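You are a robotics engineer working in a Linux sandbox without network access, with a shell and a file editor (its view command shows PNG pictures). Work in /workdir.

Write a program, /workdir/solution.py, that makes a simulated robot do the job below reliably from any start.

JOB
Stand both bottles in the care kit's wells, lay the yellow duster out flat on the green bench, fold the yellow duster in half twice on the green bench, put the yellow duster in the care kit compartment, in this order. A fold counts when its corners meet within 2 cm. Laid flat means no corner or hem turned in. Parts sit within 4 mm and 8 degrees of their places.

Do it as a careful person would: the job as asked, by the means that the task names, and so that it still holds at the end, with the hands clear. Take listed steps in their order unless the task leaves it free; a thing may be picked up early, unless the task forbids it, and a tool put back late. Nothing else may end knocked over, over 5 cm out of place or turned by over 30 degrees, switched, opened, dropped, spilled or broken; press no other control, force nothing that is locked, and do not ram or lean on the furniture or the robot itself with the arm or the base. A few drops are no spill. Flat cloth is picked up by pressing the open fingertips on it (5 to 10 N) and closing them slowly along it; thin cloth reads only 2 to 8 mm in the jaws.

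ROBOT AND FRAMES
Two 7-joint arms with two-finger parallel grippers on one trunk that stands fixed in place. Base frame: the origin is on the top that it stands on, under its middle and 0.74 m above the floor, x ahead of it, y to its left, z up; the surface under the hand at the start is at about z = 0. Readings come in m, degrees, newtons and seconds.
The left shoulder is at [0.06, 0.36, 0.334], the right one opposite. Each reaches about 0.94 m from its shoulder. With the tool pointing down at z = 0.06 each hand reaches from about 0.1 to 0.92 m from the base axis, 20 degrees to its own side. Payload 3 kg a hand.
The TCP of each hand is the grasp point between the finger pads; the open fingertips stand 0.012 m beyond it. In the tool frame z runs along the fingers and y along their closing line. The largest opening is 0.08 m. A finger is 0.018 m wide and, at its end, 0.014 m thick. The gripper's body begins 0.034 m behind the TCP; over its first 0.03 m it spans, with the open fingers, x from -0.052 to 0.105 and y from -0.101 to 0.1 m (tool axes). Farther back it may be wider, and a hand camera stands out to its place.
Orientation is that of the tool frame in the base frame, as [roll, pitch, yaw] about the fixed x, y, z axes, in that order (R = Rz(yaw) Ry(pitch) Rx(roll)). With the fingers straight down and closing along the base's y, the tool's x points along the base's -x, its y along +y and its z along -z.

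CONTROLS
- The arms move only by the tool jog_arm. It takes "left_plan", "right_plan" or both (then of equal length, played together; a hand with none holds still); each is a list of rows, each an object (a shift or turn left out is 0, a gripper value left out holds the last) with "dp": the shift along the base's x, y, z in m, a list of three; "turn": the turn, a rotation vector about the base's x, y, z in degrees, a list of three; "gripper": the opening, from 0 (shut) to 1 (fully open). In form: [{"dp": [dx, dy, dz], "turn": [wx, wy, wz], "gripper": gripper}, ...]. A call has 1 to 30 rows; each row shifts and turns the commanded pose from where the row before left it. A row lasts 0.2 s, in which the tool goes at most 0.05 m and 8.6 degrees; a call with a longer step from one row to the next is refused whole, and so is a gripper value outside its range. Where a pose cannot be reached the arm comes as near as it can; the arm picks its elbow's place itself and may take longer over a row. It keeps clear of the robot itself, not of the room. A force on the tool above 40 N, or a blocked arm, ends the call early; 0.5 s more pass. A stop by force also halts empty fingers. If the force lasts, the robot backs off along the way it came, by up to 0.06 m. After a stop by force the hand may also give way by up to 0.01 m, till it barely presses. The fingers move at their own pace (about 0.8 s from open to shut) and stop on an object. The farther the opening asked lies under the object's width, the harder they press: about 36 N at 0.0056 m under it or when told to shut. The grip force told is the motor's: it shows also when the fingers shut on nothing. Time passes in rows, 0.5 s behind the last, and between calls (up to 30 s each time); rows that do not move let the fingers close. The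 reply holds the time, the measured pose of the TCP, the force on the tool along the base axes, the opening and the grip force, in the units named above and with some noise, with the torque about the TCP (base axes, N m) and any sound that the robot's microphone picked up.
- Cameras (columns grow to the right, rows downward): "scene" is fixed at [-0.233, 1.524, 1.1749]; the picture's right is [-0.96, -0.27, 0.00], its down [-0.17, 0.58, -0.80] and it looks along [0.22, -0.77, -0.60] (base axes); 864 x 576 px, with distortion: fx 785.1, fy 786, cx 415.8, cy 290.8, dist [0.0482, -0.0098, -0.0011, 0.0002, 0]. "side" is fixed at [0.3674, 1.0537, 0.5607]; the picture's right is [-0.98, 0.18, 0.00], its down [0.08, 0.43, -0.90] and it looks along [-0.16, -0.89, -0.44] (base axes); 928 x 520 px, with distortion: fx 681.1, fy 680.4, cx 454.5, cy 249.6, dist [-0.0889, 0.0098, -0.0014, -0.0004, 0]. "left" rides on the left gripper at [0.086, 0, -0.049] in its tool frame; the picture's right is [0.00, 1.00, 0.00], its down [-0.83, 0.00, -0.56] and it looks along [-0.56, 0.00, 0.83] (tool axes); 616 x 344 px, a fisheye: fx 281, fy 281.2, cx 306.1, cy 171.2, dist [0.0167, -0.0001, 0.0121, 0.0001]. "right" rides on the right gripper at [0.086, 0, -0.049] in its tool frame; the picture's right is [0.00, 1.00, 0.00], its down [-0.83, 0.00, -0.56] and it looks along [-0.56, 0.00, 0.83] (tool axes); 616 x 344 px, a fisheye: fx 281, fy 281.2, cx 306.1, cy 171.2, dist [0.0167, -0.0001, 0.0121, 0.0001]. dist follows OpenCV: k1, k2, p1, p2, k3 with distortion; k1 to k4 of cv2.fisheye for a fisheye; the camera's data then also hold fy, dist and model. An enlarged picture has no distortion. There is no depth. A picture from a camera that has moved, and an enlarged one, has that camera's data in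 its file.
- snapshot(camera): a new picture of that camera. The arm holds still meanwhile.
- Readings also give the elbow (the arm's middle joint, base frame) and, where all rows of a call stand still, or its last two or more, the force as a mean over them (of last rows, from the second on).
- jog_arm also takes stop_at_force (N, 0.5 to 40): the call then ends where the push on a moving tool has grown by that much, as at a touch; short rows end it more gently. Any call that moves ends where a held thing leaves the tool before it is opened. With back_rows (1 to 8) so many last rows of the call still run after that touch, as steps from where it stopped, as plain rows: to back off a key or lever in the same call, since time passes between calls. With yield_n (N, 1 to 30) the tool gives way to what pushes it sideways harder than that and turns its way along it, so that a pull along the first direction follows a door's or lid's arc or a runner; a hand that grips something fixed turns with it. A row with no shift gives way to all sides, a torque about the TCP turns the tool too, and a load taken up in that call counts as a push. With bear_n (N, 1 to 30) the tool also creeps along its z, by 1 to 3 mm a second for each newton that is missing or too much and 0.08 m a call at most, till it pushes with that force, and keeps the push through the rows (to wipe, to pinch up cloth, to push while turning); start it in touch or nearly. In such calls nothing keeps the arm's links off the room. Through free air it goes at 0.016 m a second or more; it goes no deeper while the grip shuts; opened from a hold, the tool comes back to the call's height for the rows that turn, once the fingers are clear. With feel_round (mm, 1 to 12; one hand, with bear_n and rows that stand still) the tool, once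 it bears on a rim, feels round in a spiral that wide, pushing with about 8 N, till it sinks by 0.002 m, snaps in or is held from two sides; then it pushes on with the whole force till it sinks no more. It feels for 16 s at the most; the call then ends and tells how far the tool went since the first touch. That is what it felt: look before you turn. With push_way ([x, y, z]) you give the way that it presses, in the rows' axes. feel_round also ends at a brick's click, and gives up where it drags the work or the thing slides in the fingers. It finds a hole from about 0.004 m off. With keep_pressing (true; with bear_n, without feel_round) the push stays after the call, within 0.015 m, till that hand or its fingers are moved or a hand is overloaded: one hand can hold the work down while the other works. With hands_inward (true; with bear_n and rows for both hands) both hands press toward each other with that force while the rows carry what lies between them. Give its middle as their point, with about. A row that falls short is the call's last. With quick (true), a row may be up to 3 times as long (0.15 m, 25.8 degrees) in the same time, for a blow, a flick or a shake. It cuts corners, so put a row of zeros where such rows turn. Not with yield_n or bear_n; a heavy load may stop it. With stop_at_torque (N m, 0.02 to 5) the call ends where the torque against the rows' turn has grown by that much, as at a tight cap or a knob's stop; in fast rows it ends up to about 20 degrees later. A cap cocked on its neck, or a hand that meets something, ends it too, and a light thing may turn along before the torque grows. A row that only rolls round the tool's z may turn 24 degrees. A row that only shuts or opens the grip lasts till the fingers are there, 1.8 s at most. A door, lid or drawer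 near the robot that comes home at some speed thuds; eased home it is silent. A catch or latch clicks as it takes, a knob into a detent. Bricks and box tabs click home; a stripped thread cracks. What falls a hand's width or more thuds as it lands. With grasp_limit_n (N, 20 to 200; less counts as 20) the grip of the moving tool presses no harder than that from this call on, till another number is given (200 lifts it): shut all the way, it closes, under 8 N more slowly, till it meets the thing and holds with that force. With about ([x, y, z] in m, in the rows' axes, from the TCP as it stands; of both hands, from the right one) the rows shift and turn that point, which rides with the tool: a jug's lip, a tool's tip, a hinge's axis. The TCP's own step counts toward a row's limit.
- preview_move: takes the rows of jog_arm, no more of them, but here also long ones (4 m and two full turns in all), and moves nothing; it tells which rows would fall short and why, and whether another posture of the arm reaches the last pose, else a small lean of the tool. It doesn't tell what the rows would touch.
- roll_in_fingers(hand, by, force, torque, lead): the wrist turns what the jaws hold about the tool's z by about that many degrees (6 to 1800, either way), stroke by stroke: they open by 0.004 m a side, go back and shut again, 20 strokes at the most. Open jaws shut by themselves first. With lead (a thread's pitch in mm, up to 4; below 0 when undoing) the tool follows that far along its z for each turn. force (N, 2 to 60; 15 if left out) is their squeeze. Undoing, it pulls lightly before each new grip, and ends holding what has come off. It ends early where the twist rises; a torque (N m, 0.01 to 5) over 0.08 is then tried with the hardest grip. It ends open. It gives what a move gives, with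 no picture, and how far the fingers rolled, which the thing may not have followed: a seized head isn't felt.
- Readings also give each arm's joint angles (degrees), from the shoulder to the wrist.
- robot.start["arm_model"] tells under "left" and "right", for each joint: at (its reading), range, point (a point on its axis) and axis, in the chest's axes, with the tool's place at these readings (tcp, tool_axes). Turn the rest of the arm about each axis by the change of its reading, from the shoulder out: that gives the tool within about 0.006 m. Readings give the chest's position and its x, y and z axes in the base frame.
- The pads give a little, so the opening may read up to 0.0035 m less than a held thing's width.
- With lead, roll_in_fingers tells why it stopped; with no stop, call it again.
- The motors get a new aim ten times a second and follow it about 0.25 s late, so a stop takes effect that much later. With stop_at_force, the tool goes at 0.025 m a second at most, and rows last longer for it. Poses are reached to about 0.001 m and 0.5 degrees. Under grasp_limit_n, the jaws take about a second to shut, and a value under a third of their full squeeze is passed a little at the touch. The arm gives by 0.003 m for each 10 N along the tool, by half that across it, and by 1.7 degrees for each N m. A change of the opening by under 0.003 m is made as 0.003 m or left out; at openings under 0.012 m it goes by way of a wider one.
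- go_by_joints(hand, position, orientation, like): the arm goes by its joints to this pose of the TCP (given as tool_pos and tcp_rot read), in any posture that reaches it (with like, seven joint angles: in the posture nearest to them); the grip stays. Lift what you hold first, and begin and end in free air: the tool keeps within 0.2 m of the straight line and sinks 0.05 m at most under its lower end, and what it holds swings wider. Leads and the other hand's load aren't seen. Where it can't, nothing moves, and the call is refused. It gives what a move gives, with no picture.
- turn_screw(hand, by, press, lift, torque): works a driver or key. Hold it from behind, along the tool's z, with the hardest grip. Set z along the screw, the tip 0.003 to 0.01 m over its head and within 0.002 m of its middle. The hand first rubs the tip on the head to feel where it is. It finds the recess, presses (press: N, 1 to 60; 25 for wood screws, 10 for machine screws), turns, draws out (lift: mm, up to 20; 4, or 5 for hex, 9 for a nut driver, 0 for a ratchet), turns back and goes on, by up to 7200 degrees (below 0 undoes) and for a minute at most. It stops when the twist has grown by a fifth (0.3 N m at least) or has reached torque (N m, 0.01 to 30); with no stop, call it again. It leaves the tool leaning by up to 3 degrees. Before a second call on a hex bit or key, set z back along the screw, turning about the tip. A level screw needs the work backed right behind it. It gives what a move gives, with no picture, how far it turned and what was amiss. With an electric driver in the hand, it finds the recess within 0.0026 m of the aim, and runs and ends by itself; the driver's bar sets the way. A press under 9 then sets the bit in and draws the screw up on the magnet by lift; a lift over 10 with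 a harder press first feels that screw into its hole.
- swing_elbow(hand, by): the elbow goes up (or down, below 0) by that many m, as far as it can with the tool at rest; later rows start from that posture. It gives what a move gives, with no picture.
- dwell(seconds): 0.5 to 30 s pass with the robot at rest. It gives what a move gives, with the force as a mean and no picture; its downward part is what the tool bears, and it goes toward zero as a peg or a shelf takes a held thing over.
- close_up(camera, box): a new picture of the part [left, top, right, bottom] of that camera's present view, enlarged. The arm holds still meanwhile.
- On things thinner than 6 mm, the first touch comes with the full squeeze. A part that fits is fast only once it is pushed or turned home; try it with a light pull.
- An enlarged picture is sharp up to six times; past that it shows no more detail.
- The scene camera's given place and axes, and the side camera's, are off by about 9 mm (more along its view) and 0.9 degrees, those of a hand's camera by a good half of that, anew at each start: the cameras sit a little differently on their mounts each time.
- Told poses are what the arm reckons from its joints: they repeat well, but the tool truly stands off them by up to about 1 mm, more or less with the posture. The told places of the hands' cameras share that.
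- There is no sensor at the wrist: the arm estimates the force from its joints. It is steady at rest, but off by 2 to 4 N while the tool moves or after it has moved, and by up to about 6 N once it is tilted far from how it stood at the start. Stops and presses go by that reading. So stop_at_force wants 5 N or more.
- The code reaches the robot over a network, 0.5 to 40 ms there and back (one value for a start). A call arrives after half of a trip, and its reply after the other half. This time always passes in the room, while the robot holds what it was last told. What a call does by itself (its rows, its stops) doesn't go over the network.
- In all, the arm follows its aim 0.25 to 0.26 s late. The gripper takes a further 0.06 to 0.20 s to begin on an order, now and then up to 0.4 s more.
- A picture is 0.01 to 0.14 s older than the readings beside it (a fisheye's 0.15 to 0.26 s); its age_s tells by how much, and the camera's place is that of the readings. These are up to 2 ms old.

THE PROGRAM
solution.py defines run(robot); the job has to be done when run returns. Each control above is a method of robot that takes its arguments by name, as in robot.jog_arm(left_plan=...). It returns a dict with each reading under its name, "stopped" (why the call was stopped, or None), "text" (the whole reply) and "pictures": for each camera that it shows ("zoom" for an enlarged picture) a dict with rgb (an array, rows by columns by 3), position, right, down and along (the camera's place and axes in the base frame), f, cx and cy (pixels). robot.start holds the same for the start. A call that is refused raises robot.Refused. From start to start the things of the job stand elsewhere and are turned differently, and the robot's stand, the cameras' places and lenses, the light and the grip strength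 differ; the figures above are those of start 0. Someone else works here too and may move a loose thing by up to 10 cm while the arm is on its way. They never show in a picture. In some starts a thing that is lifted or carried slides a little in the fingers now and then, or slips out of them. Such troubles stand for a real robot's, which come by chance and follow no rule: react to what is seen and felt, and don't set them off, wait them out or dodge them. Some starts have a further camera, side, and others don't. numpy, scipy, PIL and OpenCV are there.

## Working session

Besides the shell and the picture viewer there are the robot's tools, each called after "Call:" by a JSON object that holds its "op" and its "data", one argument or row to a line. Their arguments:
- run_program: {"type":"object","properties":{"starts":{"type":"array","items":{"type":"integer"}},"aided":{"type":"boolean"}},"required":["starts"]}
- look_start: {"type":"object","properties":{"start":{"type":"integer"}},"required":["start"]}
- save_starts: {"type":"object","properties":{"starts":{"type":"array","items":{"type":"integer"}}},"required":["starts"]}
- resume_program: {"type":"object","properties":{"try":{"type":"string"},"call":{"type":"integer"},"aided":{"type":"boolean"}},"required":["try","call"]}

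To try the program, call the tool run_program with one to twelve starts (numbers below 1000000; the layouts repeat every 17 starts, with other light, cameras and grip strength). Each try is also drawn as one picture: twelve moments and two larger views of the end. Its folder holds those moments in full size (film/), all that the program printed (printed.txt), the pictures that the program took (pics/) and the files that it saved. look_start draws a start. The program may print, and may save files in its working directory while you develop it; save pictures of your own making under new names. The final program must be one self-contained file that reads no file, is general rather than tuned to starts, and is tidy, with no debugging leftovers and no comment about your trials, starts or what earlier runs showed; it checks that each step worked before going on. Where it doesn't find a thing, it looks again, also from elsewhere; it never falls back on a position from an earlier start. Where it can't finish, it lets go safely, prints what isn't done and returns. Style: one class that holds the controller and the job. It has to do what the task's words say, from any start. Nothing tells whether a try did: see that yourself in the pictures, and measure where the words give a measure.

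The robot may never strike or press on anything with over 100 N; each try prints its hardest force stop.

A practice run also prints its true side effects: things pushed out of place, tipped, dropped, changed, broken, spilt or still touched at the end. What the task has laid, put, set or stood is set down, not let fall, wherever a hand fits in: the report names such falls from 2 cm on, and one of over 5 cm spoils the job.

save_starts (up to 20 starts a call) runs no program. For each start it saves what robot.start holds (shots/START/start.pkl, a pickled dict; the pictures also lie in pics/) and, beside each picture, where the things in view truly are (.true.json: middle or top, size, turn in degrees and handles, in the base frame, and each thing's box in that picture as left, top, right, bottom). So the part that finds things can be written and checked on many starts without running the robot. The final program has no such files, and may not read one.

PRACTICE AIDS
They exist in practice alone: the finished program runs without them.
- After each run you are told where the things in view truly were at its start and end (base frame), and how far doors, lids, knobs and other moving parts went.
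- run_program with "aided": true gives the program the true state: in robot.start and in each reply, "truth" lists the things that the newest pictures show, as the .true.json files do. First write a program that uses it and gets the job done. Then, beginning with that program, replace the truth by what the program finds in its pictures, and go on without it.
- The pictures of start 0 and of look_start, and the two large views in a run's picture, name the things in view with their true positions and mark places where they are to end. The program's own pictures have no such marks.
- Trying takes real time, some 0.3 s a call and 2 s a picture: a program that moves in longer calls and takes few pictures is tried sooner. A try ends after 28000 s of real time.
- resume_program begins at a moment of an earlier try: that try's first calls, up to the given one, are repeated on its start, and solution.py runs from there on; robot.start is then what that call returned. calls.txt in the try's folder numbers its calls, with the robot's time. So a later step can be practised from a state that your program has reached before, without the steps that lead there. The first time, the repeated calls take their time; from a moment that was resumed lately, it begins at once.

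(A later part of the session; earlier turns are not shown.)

```bash
cd /workdir && cat src/60_cloth.py
```

```text
    # ------------------------------------------------------------------ handling the duster

    def off_kit(self, points):
        """How far points on the bench are from the kit."""
        return np.linalg.norm(np.maximum(np.abs(turned(points - self.kit[:2], -self.kit[2])) - KIT_HALF, 0), axis=-1)

    def ground_room(self, points):
        """How far points on the bench are from anything that stands on it."""
        cells = np.clip(np.rint((points - MAP_ORIGIN) / MAP_CELL).astype(int), 0, np.array(MAP_SHAPE) - 1)
        return np.minimum(self.room[cells[..., 0], cells[..., 1]], self.off_kit(points))

    def place_for(self, size, wish):
        """The middle of a free patch of bench of this size (along x and y), as little beside the wished one as can be."""
        middles = grid([wish[0]], np.arange(-0.1, 0.3, 0.01))
        patch = grid(*(np.linspace(-length / 2, length / 2, 12) for length in size))
        room = self.ground_room(middles[:, None] + patch).min(axis=1)
        return middles[np.argmin(np.linalg.norm(middles - wish, axis=1) + 5 * np.maximum(0.06 - room, 0))]

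    def touch_height(self, pose):
        """The TCP's height when the fingertips touch the bare bench, or the kit's floor."""
        inside = np.all(np.abs(turned(pose[:2] - self.kit[:2], -self.kit[2])) < KIT_HALF)
        return 0.012 * np.cos(np.radians(pose[4])) + 0.007 * abs(np.sin(np.radians(pose[4]))) + KIT_FLOOR * inside

    def above(self, poses, height):
        """These poses with the fingertips at a height over the ground."""
        return {hand: changed(pose, z=self.touch_height(pose) + height) for hand, pose in poses.items()}

    def holds_cloth(self, hand):
        return self.aim[hand][6] < 0.01 and self.state[hand + '_opening'] > 0.0008

    def press(self, poses, clear, depth):
        """Lowers each hand from a clear height till it meets the cloth, and presses it in by depth."""
        self.move(self.above(poses, clear))
        near, floor = self.above(poses, min(clear, 0.008)), self.above(poses, min(0.0003, 0.0028 - depth))
        for hand in poses:
            self.move({hand: near[hand], 'step': 0.005}, {hand: floor[hand], 'step': 0.002}, stop_at_force=7)
        log('touch', {h: round(self.measured(h)[2] - self.touch_height(poses[h]), 4) for h in poses})
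        pressed = {hand: changed(pose, z=max(self.measured(hand)[2] - depth, pose[2])) for hand, pose in floor.items()}
        self.move(pressed)
        return pressed

    def work_jaws(self, poses, inward, openings):
        """Takes pressed jaws through openings; the finger on the inward side, if there is one, stays in place.

        Without one the hands still creep a little, so that the robot doesn't wait for the jaws at each opening.
        """
        slides = {hand: 0.05 * heading(pose[3] + 90) if inward is None else inward / 2 for hand, pose in poses.items()}
        self.move(*({hand: changed(pose, pose[:2] + slides[hand] * (pose[6] - opening), opening=opening)
                     for hand, pose in poses.items() for opening in [openings[hand][stage]]}
                    for stage in range(len(next(iter(openings.values()))))), {'rows': 4})

    def pinch(self, poses, clear, inward=None, readings=None, depth=0.0025):
        """Presses the open fingertips on the cloth and closes them. Returns whether all hands then hold cloth.

        A hand whose jaws read outside their range of readings wipes its pleat out and tries a wider or narrower one.
        """
        hands, readings = list(poses), dict(zip(poses, readings or [ANY_LAYERS] * 2))
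        for attempt in range(3):
            pressed = self.press(poses, clear, depth)
            self.pinch_width.update({hand: pose[6] for hand, pose in poses.items()})
            openings = {hand: [*np.linspace(pose[6], 0.013, 5), 0.0] for hand, pose in poses.items()}
            self.work_jaws(pressed, inward, {hand: stages[1:] for hand, stages in openings.items()})
            for _ in range(3):
                self.move({hand: changed(self.aim[hand], z=self.aim[hand][2] + 0.002, opening=0.0) for hand in poses
                           if self.state['stopped'] or (self.state[hand + '_finger_force'] < 12
                                                        and self.state[hand + '_opening'] > 0.004)}, {'rows': 3})
            log('RES pinch', attempt, {h: (self.state[h + '_opening'], self.state[h + '_finger_force'], poses[h][[0, 1, 3, 4, 6]]) for h in poses})
            lack = {hand: np.sign(np.clip(reading, *readings[hand]) - reading)
                    for hand in poses for reading in [self.state[hand + '_opening']]}
            poses = {hand: changed(pose, opening=min(pose[6] + 0.007 * lack[hand], FULL_OPENING))
                     for hand, pose in poses.items() if lack[hand]}
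            if attempt == 2 or not poses:
                break
            self.work_jaws({hand: pressed[hand] for hand in poses}, inward, {hand: openings[hand][-2::-1] for hand in poses})
            self.move(self.above({hand: self.aim[hand] for hand in poses}, clear))
        return all(map(self.holds_cloth, hands))

    def drop_cloth(self):
        """Lowers whatever cloth is held to the bench, opens the jaws and lifts the hands."""
        hands = [hand for hand in HANDS if self.aim[hand][6] == 0 or self.aim[hand][2] < 0.08]
        if hands:
            low, high = self.leaned({hand: [changed(self.aim[hand], z=z) for z in (0.024, TRAVEL_HEIGHT)] for hand in hands})
            self.move({hand: low[hand] for hand in hands if self.holds_cloth(hand) and self.aim[hand][2] > 0.04})
            opened = {hand: changed(self.aim[hand], opening=max(self.aim[hand][6], 0.04)) for hand in hands}
            self.move(opened, {'rows': 2}, {hand: changed(high[hand], opening=opened[hand][6]) for hand in hands})

    @staticmethod
    def carry_tracks(poses, turn, path, apart):
        """Tracks that lift the cloth at these poses, turn it, and take the middle of the hands along a path."""
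        centre = np.mean([pose[:2] for pose in poses], axis=0)
        top = path[0][2]
        stops = [(centre + (path[0][:2] - centre) * share, z, share, None)
                 for share, z in ((0, 0.014), (0, 0.1), (0.33, 0.7 * top), (0.66, top), (1, top))]
        stops += [(point[:2], point[2], 1, apart) for point in path[1:]]
        return [np.array([changed(pose, z=z, yaw=pose[3] + turn * share, xy=xy + turned(
            pose[:2] - centre if width is None else unit(pose[:2] - centre) * width / 2, turn * share))
            for xy, z, share, width in stops]) for pose in poses]

    @staticmethod
    def path_to(end, forward, stops):
        """The TCP's points at stops, each a distance short of the end and a height of the fingertips."""
        return [raised(end - forward * short, 0.012 + height) for short, height in stops]

    @staticmethod
    def glide(length, travel):
        """Stops on which cloth that hangs this long touches the bench on the move, and trails behind."""
        return [(travel, length + 0.05), (travel, length + 0.015), (travel - 0.09, length - 0.03), (0.33 * travel, 0.45 * length)]

    def stretched(self, legs, widest):
        """Draws the hands apart till the cloth is taut. Returns the legs with the hands that far apart."""
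        line = self.aim[LEFT][:2] - self.aim[RIGHT][:2]
        wider = unit(line) * np.clip((widest - np.linalg.norm(line)) / 2, 0.003, 0.06)
        self.move({hand: changed(self.aim[hand], xy=self.aim[hand][:2] + SIDE[hand] * wider) for hand in HANDS},
                  step=0.003, stop_at_force=6)
        apart = np.linalg.norm(self.aim[LEFT][:2] - self.aim[RIGHT][:2]) - 0.004
        log('RES stretch', round(np.linalg.norm(line), 3), round(apart, 3), self.state['left_wrist_force'], self.state['right_wrist_force'])
        return self.leaned({hand: [changed(leg[hand], xy=(leg[LEFT][:2] + leg[RIGHT][:2] + SIDE[hand] * apart * unit(line)) / 2)
                                   for leg in legs] for hand in HANDS}, SMOOTH)

    # ------------------------------------------------------------------ laying the duster flat

    @staticmethod
    def tip_spot(duster, tip):
        """A pinch across a tip of the outline: its pose, by how much its yaw may differ, and what the jaws may read."""
        outline = duster['outline']
        inward = unit(outline[np.linalg.norm(outline - tip, axis=1) < 0.05].mean(axis=0) - tip)
        return pose_of(tip + 0.018 * inward, 0.014, bearing(inward), opening=0.05), 35, ANY_LAYERS

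    @staticmethod
    def corner_spot(point, along, inward, readings=ANY_LAYERS):
        """A pinch in a corner, for carrying the hem that runs along from it."""
        return pose_of(point + (HEM_INSET + PINCH / 2) * inward + (FINGER_HALF + 0.001) * along, 0.014,
                       bearing(inward) - 90, opening=PINCH), 0, readings

    def hang_out(self, spot):
        """Lifts the duster by one spot and trails it out along y, which brings a corner to its far end.

        Returns where the spot has come to lie, or None.
        """
        pose, play, _ = spot
        middle = self.place_for((0.16, 0.44), (0.4, 0.12))
        ends = [middle + 0.2 * forward for forward in np.array([[0, -1], [0, 1]])]
        paths = [self.path_to(end, unit(end - middle), self.glide(0.4, 0.5) + [(0.03, 0.05), (0, 0.012)]) for end in ends]
        ways = [(20 * np.maximum(0.1 - self.off_kit(path[0][:2]), 0), self.carry_tracks([pose], 0, path, None), [play])
                for path in paths]
        cost, index, legs = self.plan_tracks(ways)
        if cost > WORST_COST or not self.travel(legs[1]):
            return None
        self.note('hang', legs[0], cost)
        if self.pinch(legs[0], 0.03) and self.move(*shut(legs[1:])):
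            self.duster_place = middle
        self.drop_cloth()
        return ends[index]

    def spread(self, spots, inward, what, over=False):
        """Lifts the duster by two spots, stretches it between the hands and trails it out along x.

        For a hem, inward is the direction from it into the cloth, and over turns the duster onto its other face.
        Returns whether it was tried.
        """
        poses, plays, readings = zip(*spots)
        line = poses[0][:2] - poses[1][:2]
        if inward is None:
            widest, ahead, stops = 0.39, 0.09, self.glide(0.2, 0.27) + [(0.02, 0.03), (0, 0.012)]
        else:
            widest, ahead, stops = 0.285, 0.05 - HEM_INSET, [*SHAKE, *LANDING, (0, 0.005)]
        apart = np.clip(widest, np.linalg.norm(line), np.linalg.norm(line) + 0.05)
        ways, courses = [], []
        for angle, side, shift in itertools.product((0, 25, -25, 180, 155, 205), (90, -90), (0.035, 0, -0.035, -0.07)):
            turn, forward = wrapped(angle + side - bearing(line)), heading(angle)
            if abs(turn) < 120 and abs(shift - 0.03 * forward[0]) < 0.07 and (inward is None or (turned(inward, turn) @ forward > 0) == over):
                middle = self.place_for((0.24, apart + 0.02), (0.39 + 0.01 * forward[0] + shift, 0.02))
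                path = self.path_to(middle + ahead * forward, forward, stops)
                ways.append((abs(turn) / 90 + 30 * abs(shift) + 6 * abs(forward[1]), self.carry_tracks(poses, turn, path, apart), plays))
                courses.append((middle, forward))
        cost, index, legs = self.plan_tracks(ways)
        log('  option', what, round(cost, 2), courses[index])
        if cost > WORST_COST or not self.travel(legs[1]):
            return False
        self.note(what, legs[0], cost)
        if self.pinch(legs[0], 0.012, readings=readings) and self.move(*shut(legs[1:5])):
            self.duster_place, self.laid = courses[index]
            legs = self.stretched(shut(legs[4:]), widest + 0.03)
            if inward is None:
                self.move(*legs[1:-1], {'rows': 1}, {**self.above(legs[-1], stops[-1][1]), 'step': 0.008}, step=0.035)
            elif self.shake_out(legs[:2]) and self.land(legs[2:]) and not over:
                self.work_jaws(self.press(legs[-1], 0.005, 0.002), -self.laid,
                               {hand: np.linspace(0, self.pinch_width[hand] + 0.002, 4)[1:] for hand in HANDS})
        self.drop_cloth()
        return True

    def shake_out(self, legs):
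        """Swings the hanging duster between two legs, so that turned hems and corners fly open."""
        self.shakes = getattr(self, 'shakes', self.robot.id) + 1
        log('RES shake', self.shakes % 3)
        if self.shakes % 3 == 0:
            return self.move(legs[0])
        return self.move(legs[0]) and self.move(*legs[::-1] * 3, {'rows': 10}, step=0.081, quick=True)

    def land(self, legs):
        """Lays the hanging duster down briskly, so that its hem flies back and doesn't turn under."""
        clock = self.state['clock']
        ok = (self.move({**legs[0], 'step': 0.04}, {'rows': 1}, *legs[1:-1], step=0.1, quick=True)
                and self.move({**self.above(legs[-1], 0.005), 'step': 0.008}))
        log('RES land', ok, round(self.state['clock'] - clock, 1), [self.state[h + '_opening'] for h in HANDS])
        return ok

    def tug(self, duster, second):
        """Presses the fingertips on the most pleated hem, or on the one opposite, and draws it outward.

        Returns whether it was tried.
        """
        hems = [np.roll(duster['quad'], -index, axis=0) for index in range(4)]
        depths = np.array([np.linalg.norm(hem[2:].mean(axis=0) - hem[:2].mean(axis=0)) for hem in hems])
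        shares = grid(np.linspace(0.05, 0.95, 30), np.linspace(0.04, 0.4, 90))
        pleats = [np.mean(self.shading_at(duster, hem[0] + shares @ (hem[[1, 3]] - hem[0])) ** 2) for hem in hems]
        index = (np.argmax(pleats * np.exp(-depths / 0.006)) + 2 * second) % 4
        along = unit(hems[index][1] - hems[index][0])
        outward, way = -across(along), max(depths.max(), DUSTER) - depths[index] + 0.035
        tracks = [np.array([pose_of(corner + 0.04 * side * along + (gone - 0.008) * outward, 0.014, bearing(outward), opening=0.05)
                            for gone in (0, way)]) for corner, side in zip(hems[index], (1, -1))]
        cost, _, legs = self.plan_tracks([(0, tracks, [0, 0])], STEADY)
        log('  option tug', round(cost, 2), depths, np.array(pleats) * 1e4, way)
        if cost > 3 * WORST_COST or not self.travel(self.above(legs[0], 0.04)):
            return False
        self.note('tug', legs[0], cost)
        self.tugged = duster['area']
        pressed = self.press(legs[0], 0.01, 0.0012)
        self.move({hand: changed(pose, z=pressed[hand][2]) for hand, pose in legs[1].items()}, {'rows': 1}, step=0.015)
        self.drop_cloth()
        return True

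    def hem_options(self, duster):
        """(merit, two spots, direction into the cloth) of the hems by which the duster can be lifted.

        A merit is the log odds of having the duster's own hem and corners there, rather than folds.
        """
        options, outline, spread_out = [], duster['outline'], duster['area'] > 0.72
        layers = ANY_LAYERS if spread_out else ONE_LAYER

        def merit_of(corner, side):
            patch = corner['point'] + grid(*[np.arange(0.007, 0.06, 0.001)] * 2) @ np.array(corner['sides'])
            return corner['merit'] + corner['hems'][side] - spread_out * np.percentile(self.shading_at(duster, patch), 97) / 0.03

        def whole(along):
            return np.clip((np.ptp(duster['quad'] @ along) - np.ptp(duster['quad'] @ across(along))) / 0.02, -0.8, 0.8)

        for corner, side in itertools.product(duster['corners'], (0, 1)):
            along = unit(corner['ends'][side] - corner['point'])
            inward = across(along) * (1, -1)[side]
            offsets = outline - corner['point']
            reach = np.where(np.abs(offsets @ inward) < 0.025 + 0.12 * offsets @ along, offsets @ along, 0)
            end, length = outline[np.argmax(reach)], reach.max()
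            if corner['runs'][side] < 0.07 or not 0.22 < length < 0.335:
                continue
            spot, merit = self.corner_spot(corner['point'], along, corner['sides'][1 - side], layers), merit_of(corner, side)
            mate = min(duster['corners'], key=lambda other: np.linalg.norm(other['point'] - end))
            if np.linalg.norm(mate['point'] - end) < 0.03 and merit_of(mate, 1 - side) > -0.5 and length > 0.27:
                options.append((1.5 + (merit + merit_of(mate, 1 - side)) / 2 + spread_out * whole(along),
                                [spot, self.corner_spot(mate['point'], -along, mate['sides'][side], layers)], inward, 'corners'))
            elif not spread_out or merit > 0:
                options.append((merit - 9 * abs(length - 0.29) - spread_out, [spot, self.tip_spot(duster, end)], inward, 'hem'))
        if spread_out:
            options += [(1.5 - duster['missing'][[index, index - 1]].sum() / 0.02, *self.frame_hem(duster, index), 'frame')
                        for index in range(4)]
        return options

    def frame_hem(self, duster, index):
        """The two spots of the hem that ends at this corner of a spread duster, and the direction into the cloth."""
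        frame, outline = duster['frame'][[index - 1, index]], duster['outline']
        along = unit(frame[1] - frame[0])
        nearest = [outline[np.argmin(np.linalg.norm(outline - point, axis=1))] for point in frame]
        return [self.corner_spot(point, way * along, across(along)) for point, way in zip(nearest, (1, -1))], across(along)

    def turn_out(self, anchor, forward):
        """Flips a hem or corner that lies turned back: one fingertip holds the cloth, the other pushes forward."""
        openings = np.linspace(0.008, FULL_OPENING, 10)
        track = np.array([pose_of(anchor + forward * opening / 2, 0.018, bearing(forward) - 90, opening=opening)
                          for opening in openings[[0, -1]]])
        cost, _, legs = self.plan_tracks([(0, [track], [0])], STEADY)
        log('RES wipe', round(cost, 1), anchor, forward)
        if cost < 2 * WORST_COST and self.travel(self.above(legs[0], 0.04)):
            (hand, pose), = self.press(legs[0], 0.018, 0.002).items()
            self.move(*({hand: tipped(changed(pose, pose[:2] + forward * (opening - openings[0]) / 2, opening=opening), forward,
                                      -np.degrees(0.0008 / (opening + 0.014)))} for opening in openings), {'rows': 2})
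            self.move({hand: changed(self.aim[hand], z=TRAVEL_HEIGHT)})

    def is_flat(self, duster):
        """Whether the outline is a full square with four sharp corners."""
        log('flat?', duster['size'], round(duster['fill'], 3), duster['missing'])
        return (duster['size'][0] > 0.28 and np.ptp(duster['size']) < 0.012 and duster['fill'] > 0.945
                and duster['missing'].max() < 0.008)

    def touch_up(self, duster, tried):
        """Mends a nearly flat duster by a means that isn't yet in the list of those tried. Returns whether there was one.

        A turned corner is wiped out; if it lies underneath, the duster is turned over; a pleat is tugged out.
        """
        if duster['area'] < 0.68 or duster['fill'] < 0.84:
            return False
        turned_in = [index for index in np.argsort(-duster['missing']) if duster['missing'][index] >= 0.008]
        for index in turned_in:
            corner, outward = duster['quad'][index], unit(duster['quad'][index] - duster['middle'])
            way = tuple(np.sign(turned(outward, 20)))
            if duster['missing'][index] < 0.035 and way not in tried:
                tried.append(way)
                self.note('wipe')
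                self.turn_out(corner - (2 * duster['missing'][index] + 0.03) * outward, outward)
                return True
        if 0 and turned_in and duster['missing'].max() < 0.02 and duster['size'][0] > 0.25 and 'over' not in tried:
            hems = sorted((turned_in[0], (turned_in[0] + 1) % 4), key=lambda hem: abs(self.frame_hem(duster, hem)[1][1]))
            tried[:] = ['over']
            return any(self.spread(*self.frame_hem(duster, hem), 'flip', True) for hem in hems)
        if duster['missing'].max() < 0.011 and 'over' not in tried and tried.count('tug') < 2:
            tried.append('tug')
            return self.tug(duster, tried.count('tug') == 2 and duster['area'] < self.tugged + 0.02)
        return False

    def lay_flat(self):
        """Lifts the duster and trails it out, by ever better spots, till it lies flat.

        Hung by any spot it shows a corner, hung by that the opposite one, and spread by both a hem.
        """
        best, stalled, hangs, tried, held = 0.0, 0, 0, [], np.array([0.4, -0.5])
        for _ in range(80):
            duster = self.see_duster()
            if self.is_flat(duster):
                return duster
            if self.touch_up(duster, tried):
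                continue
            tried = []
            best, stalled = (duster['area'], 0) if duster['area'] > min(best + 0.05, 0.8) else (best, stalled + 1)
            outline = duster['outline'][::2]
            apart = np.linalg.norm(outline[:, None] - outline, axis=2)
            tips = [self.tip_spot(duster, outline[index]) for index in np.unravel_index(np.argmax(apart), apart.shape)]
            options = [option for option in self.hem_options(duster) if option[0] > stalled - 0.3 or duster['area'] > 0.8]
            options = sorted(options, key=lambda option: self.chance.normal(-option[0], 0.25))[:4]
            if hangs and apart.max() > 0.365 - 0.02 * hangs:
                options.append((0, tips, None, 'tips'))
            log('  merits', stalled, [(round(o[0], 1), o[3]) for o in options], np.round([c['merit'] for c in duster['corners']], 1))
            if stalled < 4 and any(self.spread(*option[1:]) for option in options):
                hangs = 0
                continue
            corners = sorted(duster['corners'], key=lambda corner: -corner['merit'])
            spots = [self.tip_spot(duster, corner['tip']) for corner in corners if corner['merit'] > 0.8 and min(corner['runs']) > 0.03]
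            spots = (spots + sorted(tips, key=lambda spot: -np.linalg.norm(spot[0][:2] - held))) * (hangs < 4)
            ends = map(self.hang_out, spots + [self.tip_spot(duster, point) for point in self.chance.choice(outline, 6)])
            held = next((end for end in ends if end is not None), held)
            best, hangs = 0.0, hangs % 4 + 1
        raise Trouble('the duster does not lie flat')
```

```bash
cd /workdir && cat dev/e_tmp.py dev/e_all.py dev/debug.py dev/build.sh; cat tmp/off.py tmp/fl.py
```

```text
def fold_mid(self, strip, crease, sign, opening=0.074, tip=12, inset=0.025):
    by_y = strip['quad'][np.argsort(-strip['quad'][:, 1])]
    ends = np.array([by_y[:2].mean(axis=0), by_y[2:].mean(axis=0)])
    aside = unit(ends[0] - ends[1]); forward = -across(aside) * sign
    points = [end - SIDE[hand] * aside * (0.016 if SIDE[hand] * crease[1] > 0 else inset) for hand, end in zip(HANDS, ends)]
    poses = {hand: pose_of(point, 0.014, bearing(aside) - 90 - 90 * SIDE[hand], -18, opening=opening) for hand, point in zip(HANDS, points)}
    length, ground = (strip['size'][1] - opening) / 2, 0.008
    travel = 1.25 * length + 0.05
    reach = 0.08
    stops = [(reach, 0.03, 0), (reach, 0.09, 0), (travel - 0.03, length + 0.035, 0), (travel, length + 0.035, 0), (travel, length + 0.016, 0), (travel - 0.07, length - 0.02, 0.4), (travel - 0.125, length - 0.065, 0.8), (travel - 0.155, 0.028, 1), (0.025, 0.014, 1), (0, 0.008, 1)]
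    legs = [{hand: tipped(changed(pose, pose[:2] + forward * (reach - short), 0.012 + height + ground, opening=0.0), forward, tip * share) for hand, pose in poses.items()} for short, height, share in stops]
    log('RES margins', self.pair_margins({h: [poses[h]] + [l[h] for l in legs] for h in HANDS}))
    self.note('fold2', poses, 0)
    self.travel(self.above(poses, 0.04))
    log('RES reachable', self.reachable([poses] + legs))
    self.pinch(poses, 0.016, depth=0.003)
    self.peeking = True
    side(self, 'pinched')
    self.move(*legs[:2], step=0.012); self.move(*legs[2:4], step=0.02)
    side(self, 'hang')
    self.move({**legs[4], 'step': 0.02}, {'rows': 3}, *legs[5:-1], step=0.1, quick=True)
    self.move(legs[-1], {'rows': 1}, step=0.02)
    side(self, 'laid')
    opened = [{hand: changed(pose, pose[:2] + forward * ahead, pose[2] + rise, opening=o) for hand, pose in legs[-1].items()} for ahead, rise, o in ((0.006, 0, 0.024), (0.048, 0.002, 0.024))]
    self.move(opened[0], {'rows': 2}, {**opened[1], 'step': 0.01})
    side(self, 'opened')
    self.move({h: tipped(changed(self.aim[h], z=0.11), forward, -tip) for h in HANDS})
    self.duster_place = np.mean(points, axis=0) + 0.03 * forward

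def side(j, tag, save=True, hand=RIGHT):
    j.peeks = getattr(j, 'peeks', 0) + 1
    j.move({h: j.aim[h] for h in HANDS}, {'rows': 1})
    p = j.measured(hand); q = p[:3].copy(); q[2] = q[2] / 2 if q[2] > 0.05 else 0.01
    v = j.picture(hand, q, 330)
    if save: cv2.imwrite(f'g{j.peeks:03d}_{tag}.jpg', v['rgb'][..., ::-1])
    C = np.array(j.robot.truth['yellow duster']['own_corners'])
    D = np.linalg.norm(C[:, None] - C, axis=2).max()
    log('RES side', tag, np.round((C - [p[0], p[1], 0]) * 1000).astype(int).tolist(), round(D * 1000), p[:3], [j.state[h + '_opening'] for h in HANDS], [np.round(j.state[h + '_joint angles'])[[2, 4, 5]] for h in HANDS], round(time.time() - j.robot.t0))

def run(robot):
    j = resumed(robot)
    d = j.see_duster(); C = report(j, 'before')
    crease = unit(d['middle'] - C[:, :2].mean(axis=0))
    fold_mid(j, d, crease, -1)
    d = j.see_duster(); report(j, 'F2')
LIMIT = 2300
def closeup(j, tag, point, yaw=None, distance=0.2):
    hand = LEFT if point[1] > 0 else RIGHT
    v = j.look_at(hand, raised(point, 0.005), distance, yaw, 200)
    keep = {k: v[k] for k in v if k not in ('red', 'blue', 'light', 'bench', 'yellow', 'smooth', 'shading')}
    pickle.dump(dict(view=keep, truth=j.robot.truth['yellow duster'], point=point), open(f'c{j.count:02d}_{tag}.pkl', 'wb'))

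def is_folded(j, d, layers):
    C = report(j, f'F{layers}')[:, :2]
    D = np.sort(np.linalg.norm(C[:, None] - C, axis=2), axis=1)
    if layers == 1: return 0.11 < d['size'][0] < 0.2 and d['size'][1] > 0.25 and D[:, 1].max() < 0.035
    return d['size'][1] < 0.2 and d['size'][0] > 0.135 and D.max() < 0.021
Job.is_folded = is_folded

def run(robot):
    j = Job(Spy(robot))
    j.chance = np.random.default_rng(j.robot.id + 5)
    j.survey()
    for name in BOTTLES:
        try: j.stow_bottle(name)
        except Trouble as t: log('RES trouble', t)
    try:
        j.stow_duster()
        j.note('DONE')
    except TimeUp:
        pass
    j.travel({})


# ======================= development only =======================
import time, pickle
np.set_printoptions(precision=3, suppress=True, linewidth=220)
LOG = open('log.txt', 'w')
def log(*a):
    print(*a, file=LOG, flush=True)

class TimeUp(Exception): pass
class Spy:
    def __init__(self, robot):
        self.last = 0; self.r = robot; self.start = robot.start; self.Refused = robot.Refused
        self.t0 = time.time(); self.n = 0; self.truth = {}; self.note(robot.start)
        self.id = STARTS.get(tuple(robot.start['left_tool_pos']), int(robot.start['left_tool_pos'][0] * 1e4) % 100 + 100)
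    def note(self, s):
        for t in s.get('truth') or []:
            was = self.truth.get(t['name'])
            if was and any(k in t['name'] for k in ('kit', 'bottle', 'brush', ' tin')) and 'centre' in t and np.linalg.norm(np.subtract(t['centre'], was['centre'])) > 0.003:
                log('RES MOVED', t['name'], was['centre'], t['centre'], t.get('tilt'))
            self.truth[t['name']] = t
            if t['name'] == 'yellow duster' and t['own_corners'] != getattr(self, 'last', 0) and s.get('pictures'):
                self.last = t['own_corners']
                C = np.array(t['own_corners'])
                log('   truth', t['own_corners'], 'open', t['lies_open'], 'top', t['top_z'], 'sides', np.linalg.norm(C - np.roll(C, -1, 0), axis=1))
    def __getattr__(self, name):
        f = getattr(self.r, name)
        def call(**kw):
            s = f(**kw); self.n += 1
            head = f"  #{self.n} {name} rt={time.time()-self.t0:.0f} t={s.get('clock')}"
            if name == 'jog_arm':
                extra = [l for l in s['text'].split('\n') if not l.startswith(('clock', 'left_', 'right_', 'chest', 'left joints', 'right joints', 'stop'))]
                for h in HANDS:
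                    if h + '_plan' in kw:
                        head += f" | {h[0]}{len(kw[h+'_plan'])} {s[h+'_tool_pos']} F={s[h+'_wrist_force']} o={s[h+'_opening']} g={s[h+'_finger_force']}"
                if s['stopped'] or extra: head += f"\n  !! {s['stopped']} {extra} q={s['left_joint angles']} {s['right_joint angles']}"
            log(head); self.note(s)
            return s
        return call

LIMIT = 1700
def note(self, what, poses=None, cost=0):
    duster = self.duster
    if time.time() - self.robot.t0 > LIMIT and what in ('hang', 'tips', 'hem', 'corners', 'frame', 'flip'): raise TimeUp
    self.count = getattr(self, 'count', 0) + 1
    v = duster['view']; mid = duster['middle']; cell = 0.001; o = mid - 0.24
    im = np.clip(top_view(v, v['rgb'], o, (480, 480), cell, 0.002), 0, 255).astype(np.uint8)[..., ::-1].copy()
    px = lambda p: tuple(int(round(t)) for t in ((np.asarray(p)[:2] - o) / cell)[::-1])
    T = self.robot.truth.get('yellow duster')
    if T:
        for c in T['own_corners']: cv2.circle(im, px(c), 5, (0, 0, 255), 1, cv2.LINE_AA)
    for h, p in (poses or {}).items():
        u = heading(p[3] + 90) * p[6] / 2
        cv2.line(im, px(p[:2] - u), px(p[:2] + u), (255, 0, 0) if h == LEFT else (255, 0, 255), 2, cv2.LINE_AA)
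    cv2.putText(im, f"{self.robot.id}.{self.count} {what} a={duster['area']:.2f} T={T['lies_open'] if T else '-'}", (3, 470), 0, 0.8, (255, 255, 255), 2, cv2.LINE_AA)
    cv2.imwrite(f'n{self.count:02d}.jpg', im)
    log('RES note', self.count, what, round(cost, 1), round(duster['area'], 3), T['lies_open'] if T else '', 'call', self.robot.n, 'rt', round(time.time() - self.robot.t0))
    keep = {k: v[k] for k in v if k not in ('red', 'blue', 'light', 'bench', 'yellow', 'smooth', 'shading')}
    pickle.dump(dict(view=keep, truth=T, kit=self.kit, bottles=self.bottles, walls=self.walls, room=None if self.room is None else self.room.astype(np.float16), err=self.camera_error, bench=self.bench_colour, aim=self.aim, call=self.robot.n), open(f'n{self.count:02d}.pkl', 'wb'))
Job.note = note

def peek(j, tag, forward, save=True):
    if not getattr(j, 'peeking', False): return
    j.move({h: j.aim[h] for h in HANDS}, {'rows': 1})
    j.peeks = getattr(j, 'peeks', 0) + 1
    out = []
    for h in HANDS:
        p = j.measured(h)
        if p[2] > 0.299 and j.rests(h): continue
        v = j.picture(h, p[:3] - [0, 0, 0.012], 280)
        if save: cv2.imwrite(f'p{j.peeks:03d}{h[0]}_{tag}.jpg', cv2.resize(v['rgb'][..., ::-1], (480, round(480 * v['rgb'].shape[0] / v['rgb'].shape[1])), interpolation=cv2.INTER_AREA))
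        C = np.array(j.robot.truth['yellow duster']['own_corners'])
        text = h[0] + f" o={j.state[h+'_opening']}"
        for k in range(4):
            d = C[k] - p[:3]
            if np.linalg.norm(d) < 0.1: text += f" c{k}({1000*d[:2]@forward:.0f},{1000*d[:2]@across(forward):.0f},{1000*d[2]+12:.0f})"
        out.append(text)
    log('RES peek', j.peeks, tag, ' | '.join(out))
Job.peek = peek

def report(j, what, variant=''):
    C = np.array(j.robot.truth['yellow duster']['own_corners'])
    D = np.linalg.norm(C[:, None] - C, axis=2) * 1000
    log('RES RESULT', what, variant, 'd01 d23 d12 d30 d02 d13', np.round([D[0, 1], D[2, 3], D[1, 2], D[3, 0], D[0, 2], D[1, 3]]), j.duster['size'], round(j.duster['fill'], 2))
    j.note(what)
    return C

def glance(j, tag):
    if not getattr(j, 'peeking', False): return
    j.peeks = getattr(j, 'peeks', 0) + 1
    hands = [h for h in HANDS if not j.rests(h)]
    mid = np.mean([j.aim[h][:3] for h in hands], axis=0); mid[2] = mid[2] / 2 + 0.01
    for cam in ('scene',):
        if not hasattr(j, 'fixed'):
            j.fixed = j.robot.snapshot(camera=cam)['pictures'][cam]
        c = j.fixed
        p = pixels_of(dict(c, place=np.array(c['position']), axes=np.array([c['right'], c['down'], c['along']]).T), mid)
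        r = 0.2 * c['f'] / np.linalg.norm(mid - c['position'])
        p = np.clip(p, r + 1, np.array(c['rgb'].shape[1::-1]) - r - 1)
        v = j.robot.close_up(camera=cam, box=[int(p[0] - r), int(p[1] - 0.75 * r), int(p[0] + r), int(p[1] + 0.75 * r)])['pictures']['zoom']
        cv2.imwrite(f'g{j.peeks:03d}_{tag}.jpg', cv2.resize(v['rgb'][..., ::-1], (480, 360), interpolation=cv2.INTER_AREA))
    log('RES glance', j.peeks, tag, j.robot.truth['yellow duster']['own_corners'], [j.state[h + '_opening'] for h in hands], [j.aim[h][:3] for h in hands])
Job.glance = glance
#!/bin/bash
# build.sh [experiment.py ...]
cd /workdir
if [ -z "$1" ]; then cat src/*.py > solution.py; else cat $(ls src/*.py | grep -v 99_) dev/starts.py dev/debug.py "$@" > solution.py; fi
python3 -c "import ast;ast.parse(open('solution.py').read())" && wc -l solution.py
import sys,os,pickle,glob,time,numpy as np,cv2
os.chdir('/workdir/tmp'); sys.path[:0]=['/workdir','/workdir/dev']
import solution; from solution import *
from fake import Fake
from mont import mont
def loadn(f):
    d=pickle.load(open(f,'rb')); sid=int(f.split('start')[1].split('/')[0])
    st=pickle.load(open(f'/workdir/shots/{sid if sid<20 else 0}/start.pkl','rb'))
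    j=Job(Spy(Fake(st))); j.trailing=None
    j.kit,j.bottles,j.walls,j.room,j.camera_error,j.bench_colour=d['kit'],d['bottles'],d['walls'],d['room'].astype(np.float32),d['err'],d['bench']
    j.robot.truth['yellow duster']=d['truth']
    v=d['view']; j.add_colours(v); v['smooth'][v['hidden'],3]=0
    m=j.cloth_mask(v,0.001); o=max(cv2.findContours(m,cv2.RETR_EXTERNAL,cv2.CHAIN_APPROX_NONE)[0],key=len); o=MAP_ORIGIN+0.001*o[:,0,::-1]
    j.duster=j.described(v,o)
    j.aim={h:j.resting(h) for h in HANDS}
    for h in HANDS:
        j.robot.r.s[h+'_tool_pos']=j.aim[h][:3].tolist(); j.robot.r.s[h+'_tcp_rot']=rotation_of(j.aim[h]).as_euler('xyz',degrees=True).tolist()
    j.raise_elbows=lambda:None; j.duster_place=j.duster['middle']
    return j,j.duster,d
from hv import *
def feats(j,D):
    q=D['quad']; o=D['outline']; v=D['view']
    sides=np.linalg.norm(q-np.roll(q,1,0),axis=1); diag=np.linalg.norm(q[:2]-q[2:],axis=1)
    depth=np.min([(o-a)@across(unit(b-a)) for a,b in zip(q,np.roll(q,-1,0))],axis=0)
    u=np.linspace(0.025,0.975,200); U,V=np.meshgrid(u,u,indexing='ij')
    P=(q[0]*((1-U)*(1-V))[...,None]+q[1]*(U*(1-V))[...,None]+q[2]*(U*V)[...,None]+q[3]*((1-U)*V)[...,None])
    L=sampled(v,np.log(v['smooth'][...,:2].mean(axis=2)+0.02),raised(P,0.002))
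    b=blurred(L,1.5)-blurred(L,9)
    return dict(side=np.ptp(sides)*1000,diag=np.ptp(diag)*1000,dent=depth.max()*1000,out=-depth.min()*1000,shade=np.abs(b).max()*100,miss=D['missing'].max()*1000,fill=D['fill']*100)
def hv2(f,label):
    j,D,d=loadn(f); v=D['view']; q=D['frame']; a=unit(q[1]-q[0]); u=np.linspace(-0.175,0.175,270); U,V=np.meshgrid(u,u,indexing='ij')
    P=D['middle']+U[...,None]*a+V[...,None]*across(a)
    g=sampled(v,v['smooth'][...,:2].mean(axis=2),raised(P,0.002)); m=np.median(g[100:170,100:170])
    im=cv2.cvtColor(np.clip((g/m-1)*400+150,0,255).astype(np.uint8),cv2.COLOR_GRAY2BGR); C=np.array(d['truth']['own_corners'])
    for k,c in enumerate(C):
        p=((c[:2]-D['middle'])@np.array([across(a),a]).T+0.175)/0.35*270; cv2.circle(im,tuple(int(t) for t in p),3,(0,0,255) if c[2]<0.006 else (0,255,0),1,cv2.LINE_AA)
    for k,t in enumerate([f.split('runs/0')[1].replace('_start',' ')[:-4]+f" T{d['truth']['lies_open']}"]+label):
        cv2.putText(im,t,(40,105+18*k),0,0.45,(160,0,0),1,cv2.LINE_AA)
    return im
if __name__=='__main__':
    R=[]
    for f in sorted(glob.glob('/workdir/runs/073_start*/n*.pkl')+glob.glob('/workdir/runs/068_start*/n*.pkl')):
        T=pickle.load(open(f,'rb'))['truth']
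        if T['lies_open']<0.93: continue
        j,D,_=loadn(f); F=feats(j,D)
        if F['miss']<12: R.append((F['shade']/4+F['dent']/2+F['side']/4+F['miss']/4,f,F))
    R.sort(key=lambda r:r[0]); print(len(R))
    sheet([hv2(f,[f"side {F['side']:.0f} diag {F['diag']:.0f}",f"dent {F['dent']:.1f} out {F['out']:.1f}",f"shade {F['shade']:.1f} miss {F['miss']:.1f}",f"fill {F['fill']:.1f}"]) for _,f,F in R[:42]],7)
```

```bash
cd /workdir && python3 dev/seq.py 'runs/073_start*' 1100; cat dev/seq.py tmp/hv.py | head -70
```

```text
start100 hang:0.19 hem:0.33 hem:0.42 hem:0.61 hang:0.9 tips:0.35 corn:0.51 corn:0.67 fold:1.0 F1:1.0 fold:1.0 F1:0.95 tug:0.95 fold:1.0 F1:0.5 fold:0.5 F2:0.27 F2:0.27 F2:0.26 F2:0.26 F2:0.26 F2:0.26 F2:0.26 hang:0.26 hang:0.25
start101 hang:0.16 hem:0.3 hang:0.36 hang:0.35 tips:0.31 hem:0.47 corn:0.48 corn:0.57 tug:0.9 tug:0.95 corn:0.94 fold:0.96 F1:0.5 fold:0.5 F2:0.26 F2:0.26 F2:0.26 F2:0.27 F2:0.27 drag:0.27 F2:0.27 drag:0.27 F2:0.27 drag:0.27 F2:0.27 drag:0.27 F2:0.27 drag:0.27 F2:0.27 drag:0.27 F2:0.27 drag:0.27 F2:0.27 drag:0.27 F2:0.27 hang:0.27
start102 hang:0.15 hang:0.27 hem:0.3 SLIP hang:0.29 hang:0.39 hang:0.31 hem:0.47 hang:0.46 SLIP hem:0.46 hang:0.45 tips:0.37 hem:0.5 fold:0.97 F1:0.5 fold:0.5 F2:0.25 F2:0.26 F2:0.25 F2:0.26 F2:0.26 F2:0.26 F2:0.25 hang:0.25 tips:0.33
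start103 SLIP hang:0.18 hem:0.31 hem:0.36 SLIP hem:0.42 fram:0.74 fram:0.75 fram:0.76 hem:0.76 wipe:0.9 wipe:0.9 fram:0.9 wipe:0.79 tug:0.81 corn:0.81 wipe:0.78 fram:0.78 wipe:0.91 tug:0.93 tug:0.94
start104 hang:0.18 hang:0.42 corn:0.38 hem:0.31 hang:0.28 corn:0.42 corn:0.81 wipe:0.95 tug:0.93 fold:1.0 F1:0.52 fold:0.52 F2:0.23 F2:0.27 F2:0.26 slid:0.26 F2:0.27 drag:0.27 F2:0.27 hang:0.27 !the duster is not to be seen !the care kit is not to be seen
start105 hang:0.16 hem:0.28 corn:0.45 wipe:0.77 wipe:0.76 corn:0.72 wipe:0.91 tug:0.93 fold:1.0 F1:0.53 fold:0.53 F2:0.28 F2:0.28 F2:0.28 F2:0.28 F2:0.28 F2:0.28 F2:0.28 hang:0.28 hang:0.19 hem:0.29 hem:0.33 hang:0.32
start106 hang:0.17 corn:0.33 corn:0.64 tug:0.93 wipe:0.97 fold:0.98 F1:0.53 fold:0.53 F2:0.27 F2:0.26 F2:0.27 F2:0.27 F2:0.26 F2:0.26 F2:0.26 hang:0.26 hang:0.23 hem:0.27 hem:0.28 hem:0.44 corn:0.69 fold:1.0 F1:0.52 fold:0.52 F2:0.27 F2:0.26 F2:0.26 slid:0.26 F2:0.27 drag:0.27 F2:0.23 slid:0.23 F2:0.23
start107 hang:0.15 corn:0.41 SLIP hang:0.4 hem:0.33 hem:0.37 hang:0.37 hem:0.46 corn:0.66 tug:0.95 fold:1.0 F1:0.52 fold:0.52 F2:0.27 F2:0.27 F2:0.26 F2:0.26 F2:0.26 F2:0.26 F2:0.26 hang:0.26 hang:0.17
start108 hang:0.17 hang:0.27 tips:0.38 corn:0.44 corn:0.71 wipe:0.9 tug:0.91 corn:0.96 fold:0.96 F1:0.51 fold:0.51 F2:0.28 F2:0.27 F2:0.26 F2:0.27 F2:0.27 F2:0.27 F2:0.26 hang:0.26 hang:0.19 hang:0.27 tips:0.28 hang:0.18 hem:0.27 SLIP
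start109 hang:0.16 corn:0.34 hem:0.53 hem:0.78 tug:0.89 tug:0.9 wipe:0.93 corn:0.93 hang:0.33 hem:0.31 hang:0.29 hang:0.32 tips:0.4 hem:0.58 tug:0.96 fold:0.98 F1:0.97 wipe:0.97 fold:0.98 F1:0.51 fold:0.51 F2:0.24 F2:0.24 F2:0.25 slid:0.25 F2:0.25 drag:0.25 F2:0.28
start110 hang:0.18 hang:0.29 tips:0.39 corn:0.47 tug:0.89 tug:0.9 corn:0.95 tug:0.9 wipe:0.92 tug:0.94 fold:1.0 F1:0.53 fold:0.53 F2:0.27 F2:0.27 F2:0.25 drag:0.25 F2:0.15 hang:0.15 hang:0.24 hang:0.28 tips:0.32 hem:0.52 wipe:0.76 tug:0.76 corn:0.73 fold:0.99 F1:0.51 fold:0.51 F2:0.26 F2:0.26 F2:0.26 F2:0.26 F2:0.26
start111 SLIP hang:0.18 hang:0.29 hem:0.37 hang:0.31 hang:0.33 hang:0.3 hang:0.26 tips:0.32 hang:0.28 hang:0.33 hang:0.31 hang:0.27 tips:0.31 hang:0.26 hem:0.42 corn:0.63 wipe:0.79 wipe:0.8
import sys,re,glob
for f in sorted(glob.glob(sys.argv[1]+'/log.txt'),key=lambda f:int(re.search(r'start(\d+)',f)[1])):
    out=[]
    for l in open(f):
        w=l.split()
        if l.startswith('RES note'): out.append(f"{w[3][:4]}:{w[6] if w[6]!='call' else w[5]}")
        elif l.startswith('RES trouble'): 
            t='!'+' '.join(w[2:])[:40]
            if not out or out[-1]!=t: out.append(t)
        elif 'left the tool' in l: out.append('SLIP')
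    print(f.split('/')[1][4:],' '.join(out)[:int(sys.argv[2]) if len(sys.argv)>2 else 420])
import sys,re
from off import *
def hv(f,half=0.175,cell=0.0008,label=''):
    d=pickle.load(open(f,'rb')); v=d['view']; T=d['truth']; C=np.array(T['own_corners'])
    j,D,_=loadn(f); mid=D['middle']; o=mid-half; n=int(2*half/cell)
    im=top_view(v,v['rgb'],o,(n,n),cell,0.002); g=im[...,:2].mean(axis=2); m=np.median(g[n//2-30:n//2+30,n//2-30:n//2+30])
    im=np.clip((g/m-1)*330+150,0,255).astype(np.uint8); im=cv2.cvtColor(im,cv2.COLOR_GRAY2BGR)
    for k,c in enumerate(C):
        p=tuple(int(t) for t in ((c[:2]-o)/cell)[::-1]); cv2.circle(im,p,3,[(0,0,255),(0,255,0),(255,0,0),(255,0,255)][k],1,cv2.LINE_AA)
    cv2.putText(im,f.split('runs/')[1].replace('_start',' ')[:-4]+f" {T['lies_open']} z"+' '.join(str(int(z*1000)) for z in C[:,2]),(3,14),0,0.5,(0,255,255),1,cv2.LINE_AA)
    cv2.putText(im,label,(3,n-6),0,0.5,(0,255,255),1,cv2.LINE_AA)
    return im
def sheet(ims,cols):
    ims=ims+[0*ims[0]]*(-len(ims)%cols)
    cv2.imwrite('/workdir/tmp/a.png',np.vstack([np.hstack(ims[i:i+cols]) for i in range(0,len(ims),cols)]))
def notes(pat,what):
    for d in sorted(glob.glob('/workdir/runs/'+pat)):
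        for m in re.finditer(r'RES note (\d+) (\w+)',open(d+'/log.txt').read()):
            if m[2] in what: yield f'{d}/n{int(m[1]):02d}.pkl'
def gaps(f):
    C=np.array(pickle.load(open(f,'rb'))['truth']['own_corners']); return np.linalg.norm(C[:,None]-C,axis=2)*1000
if __name__=='__main__':
    ims=[]
    for f in notes('073_start*',['F1']):
        g=np.sort(gaps(f),axis=1)[:,1].max()
        if 19<g<100:
            n=int(f[-6:-4]); ims+=[hv(f[:-6]+f'{n-1:02d}.pkl'),hv(f,label=f'{g:.0f}')]
    sheet(ims,4)
```

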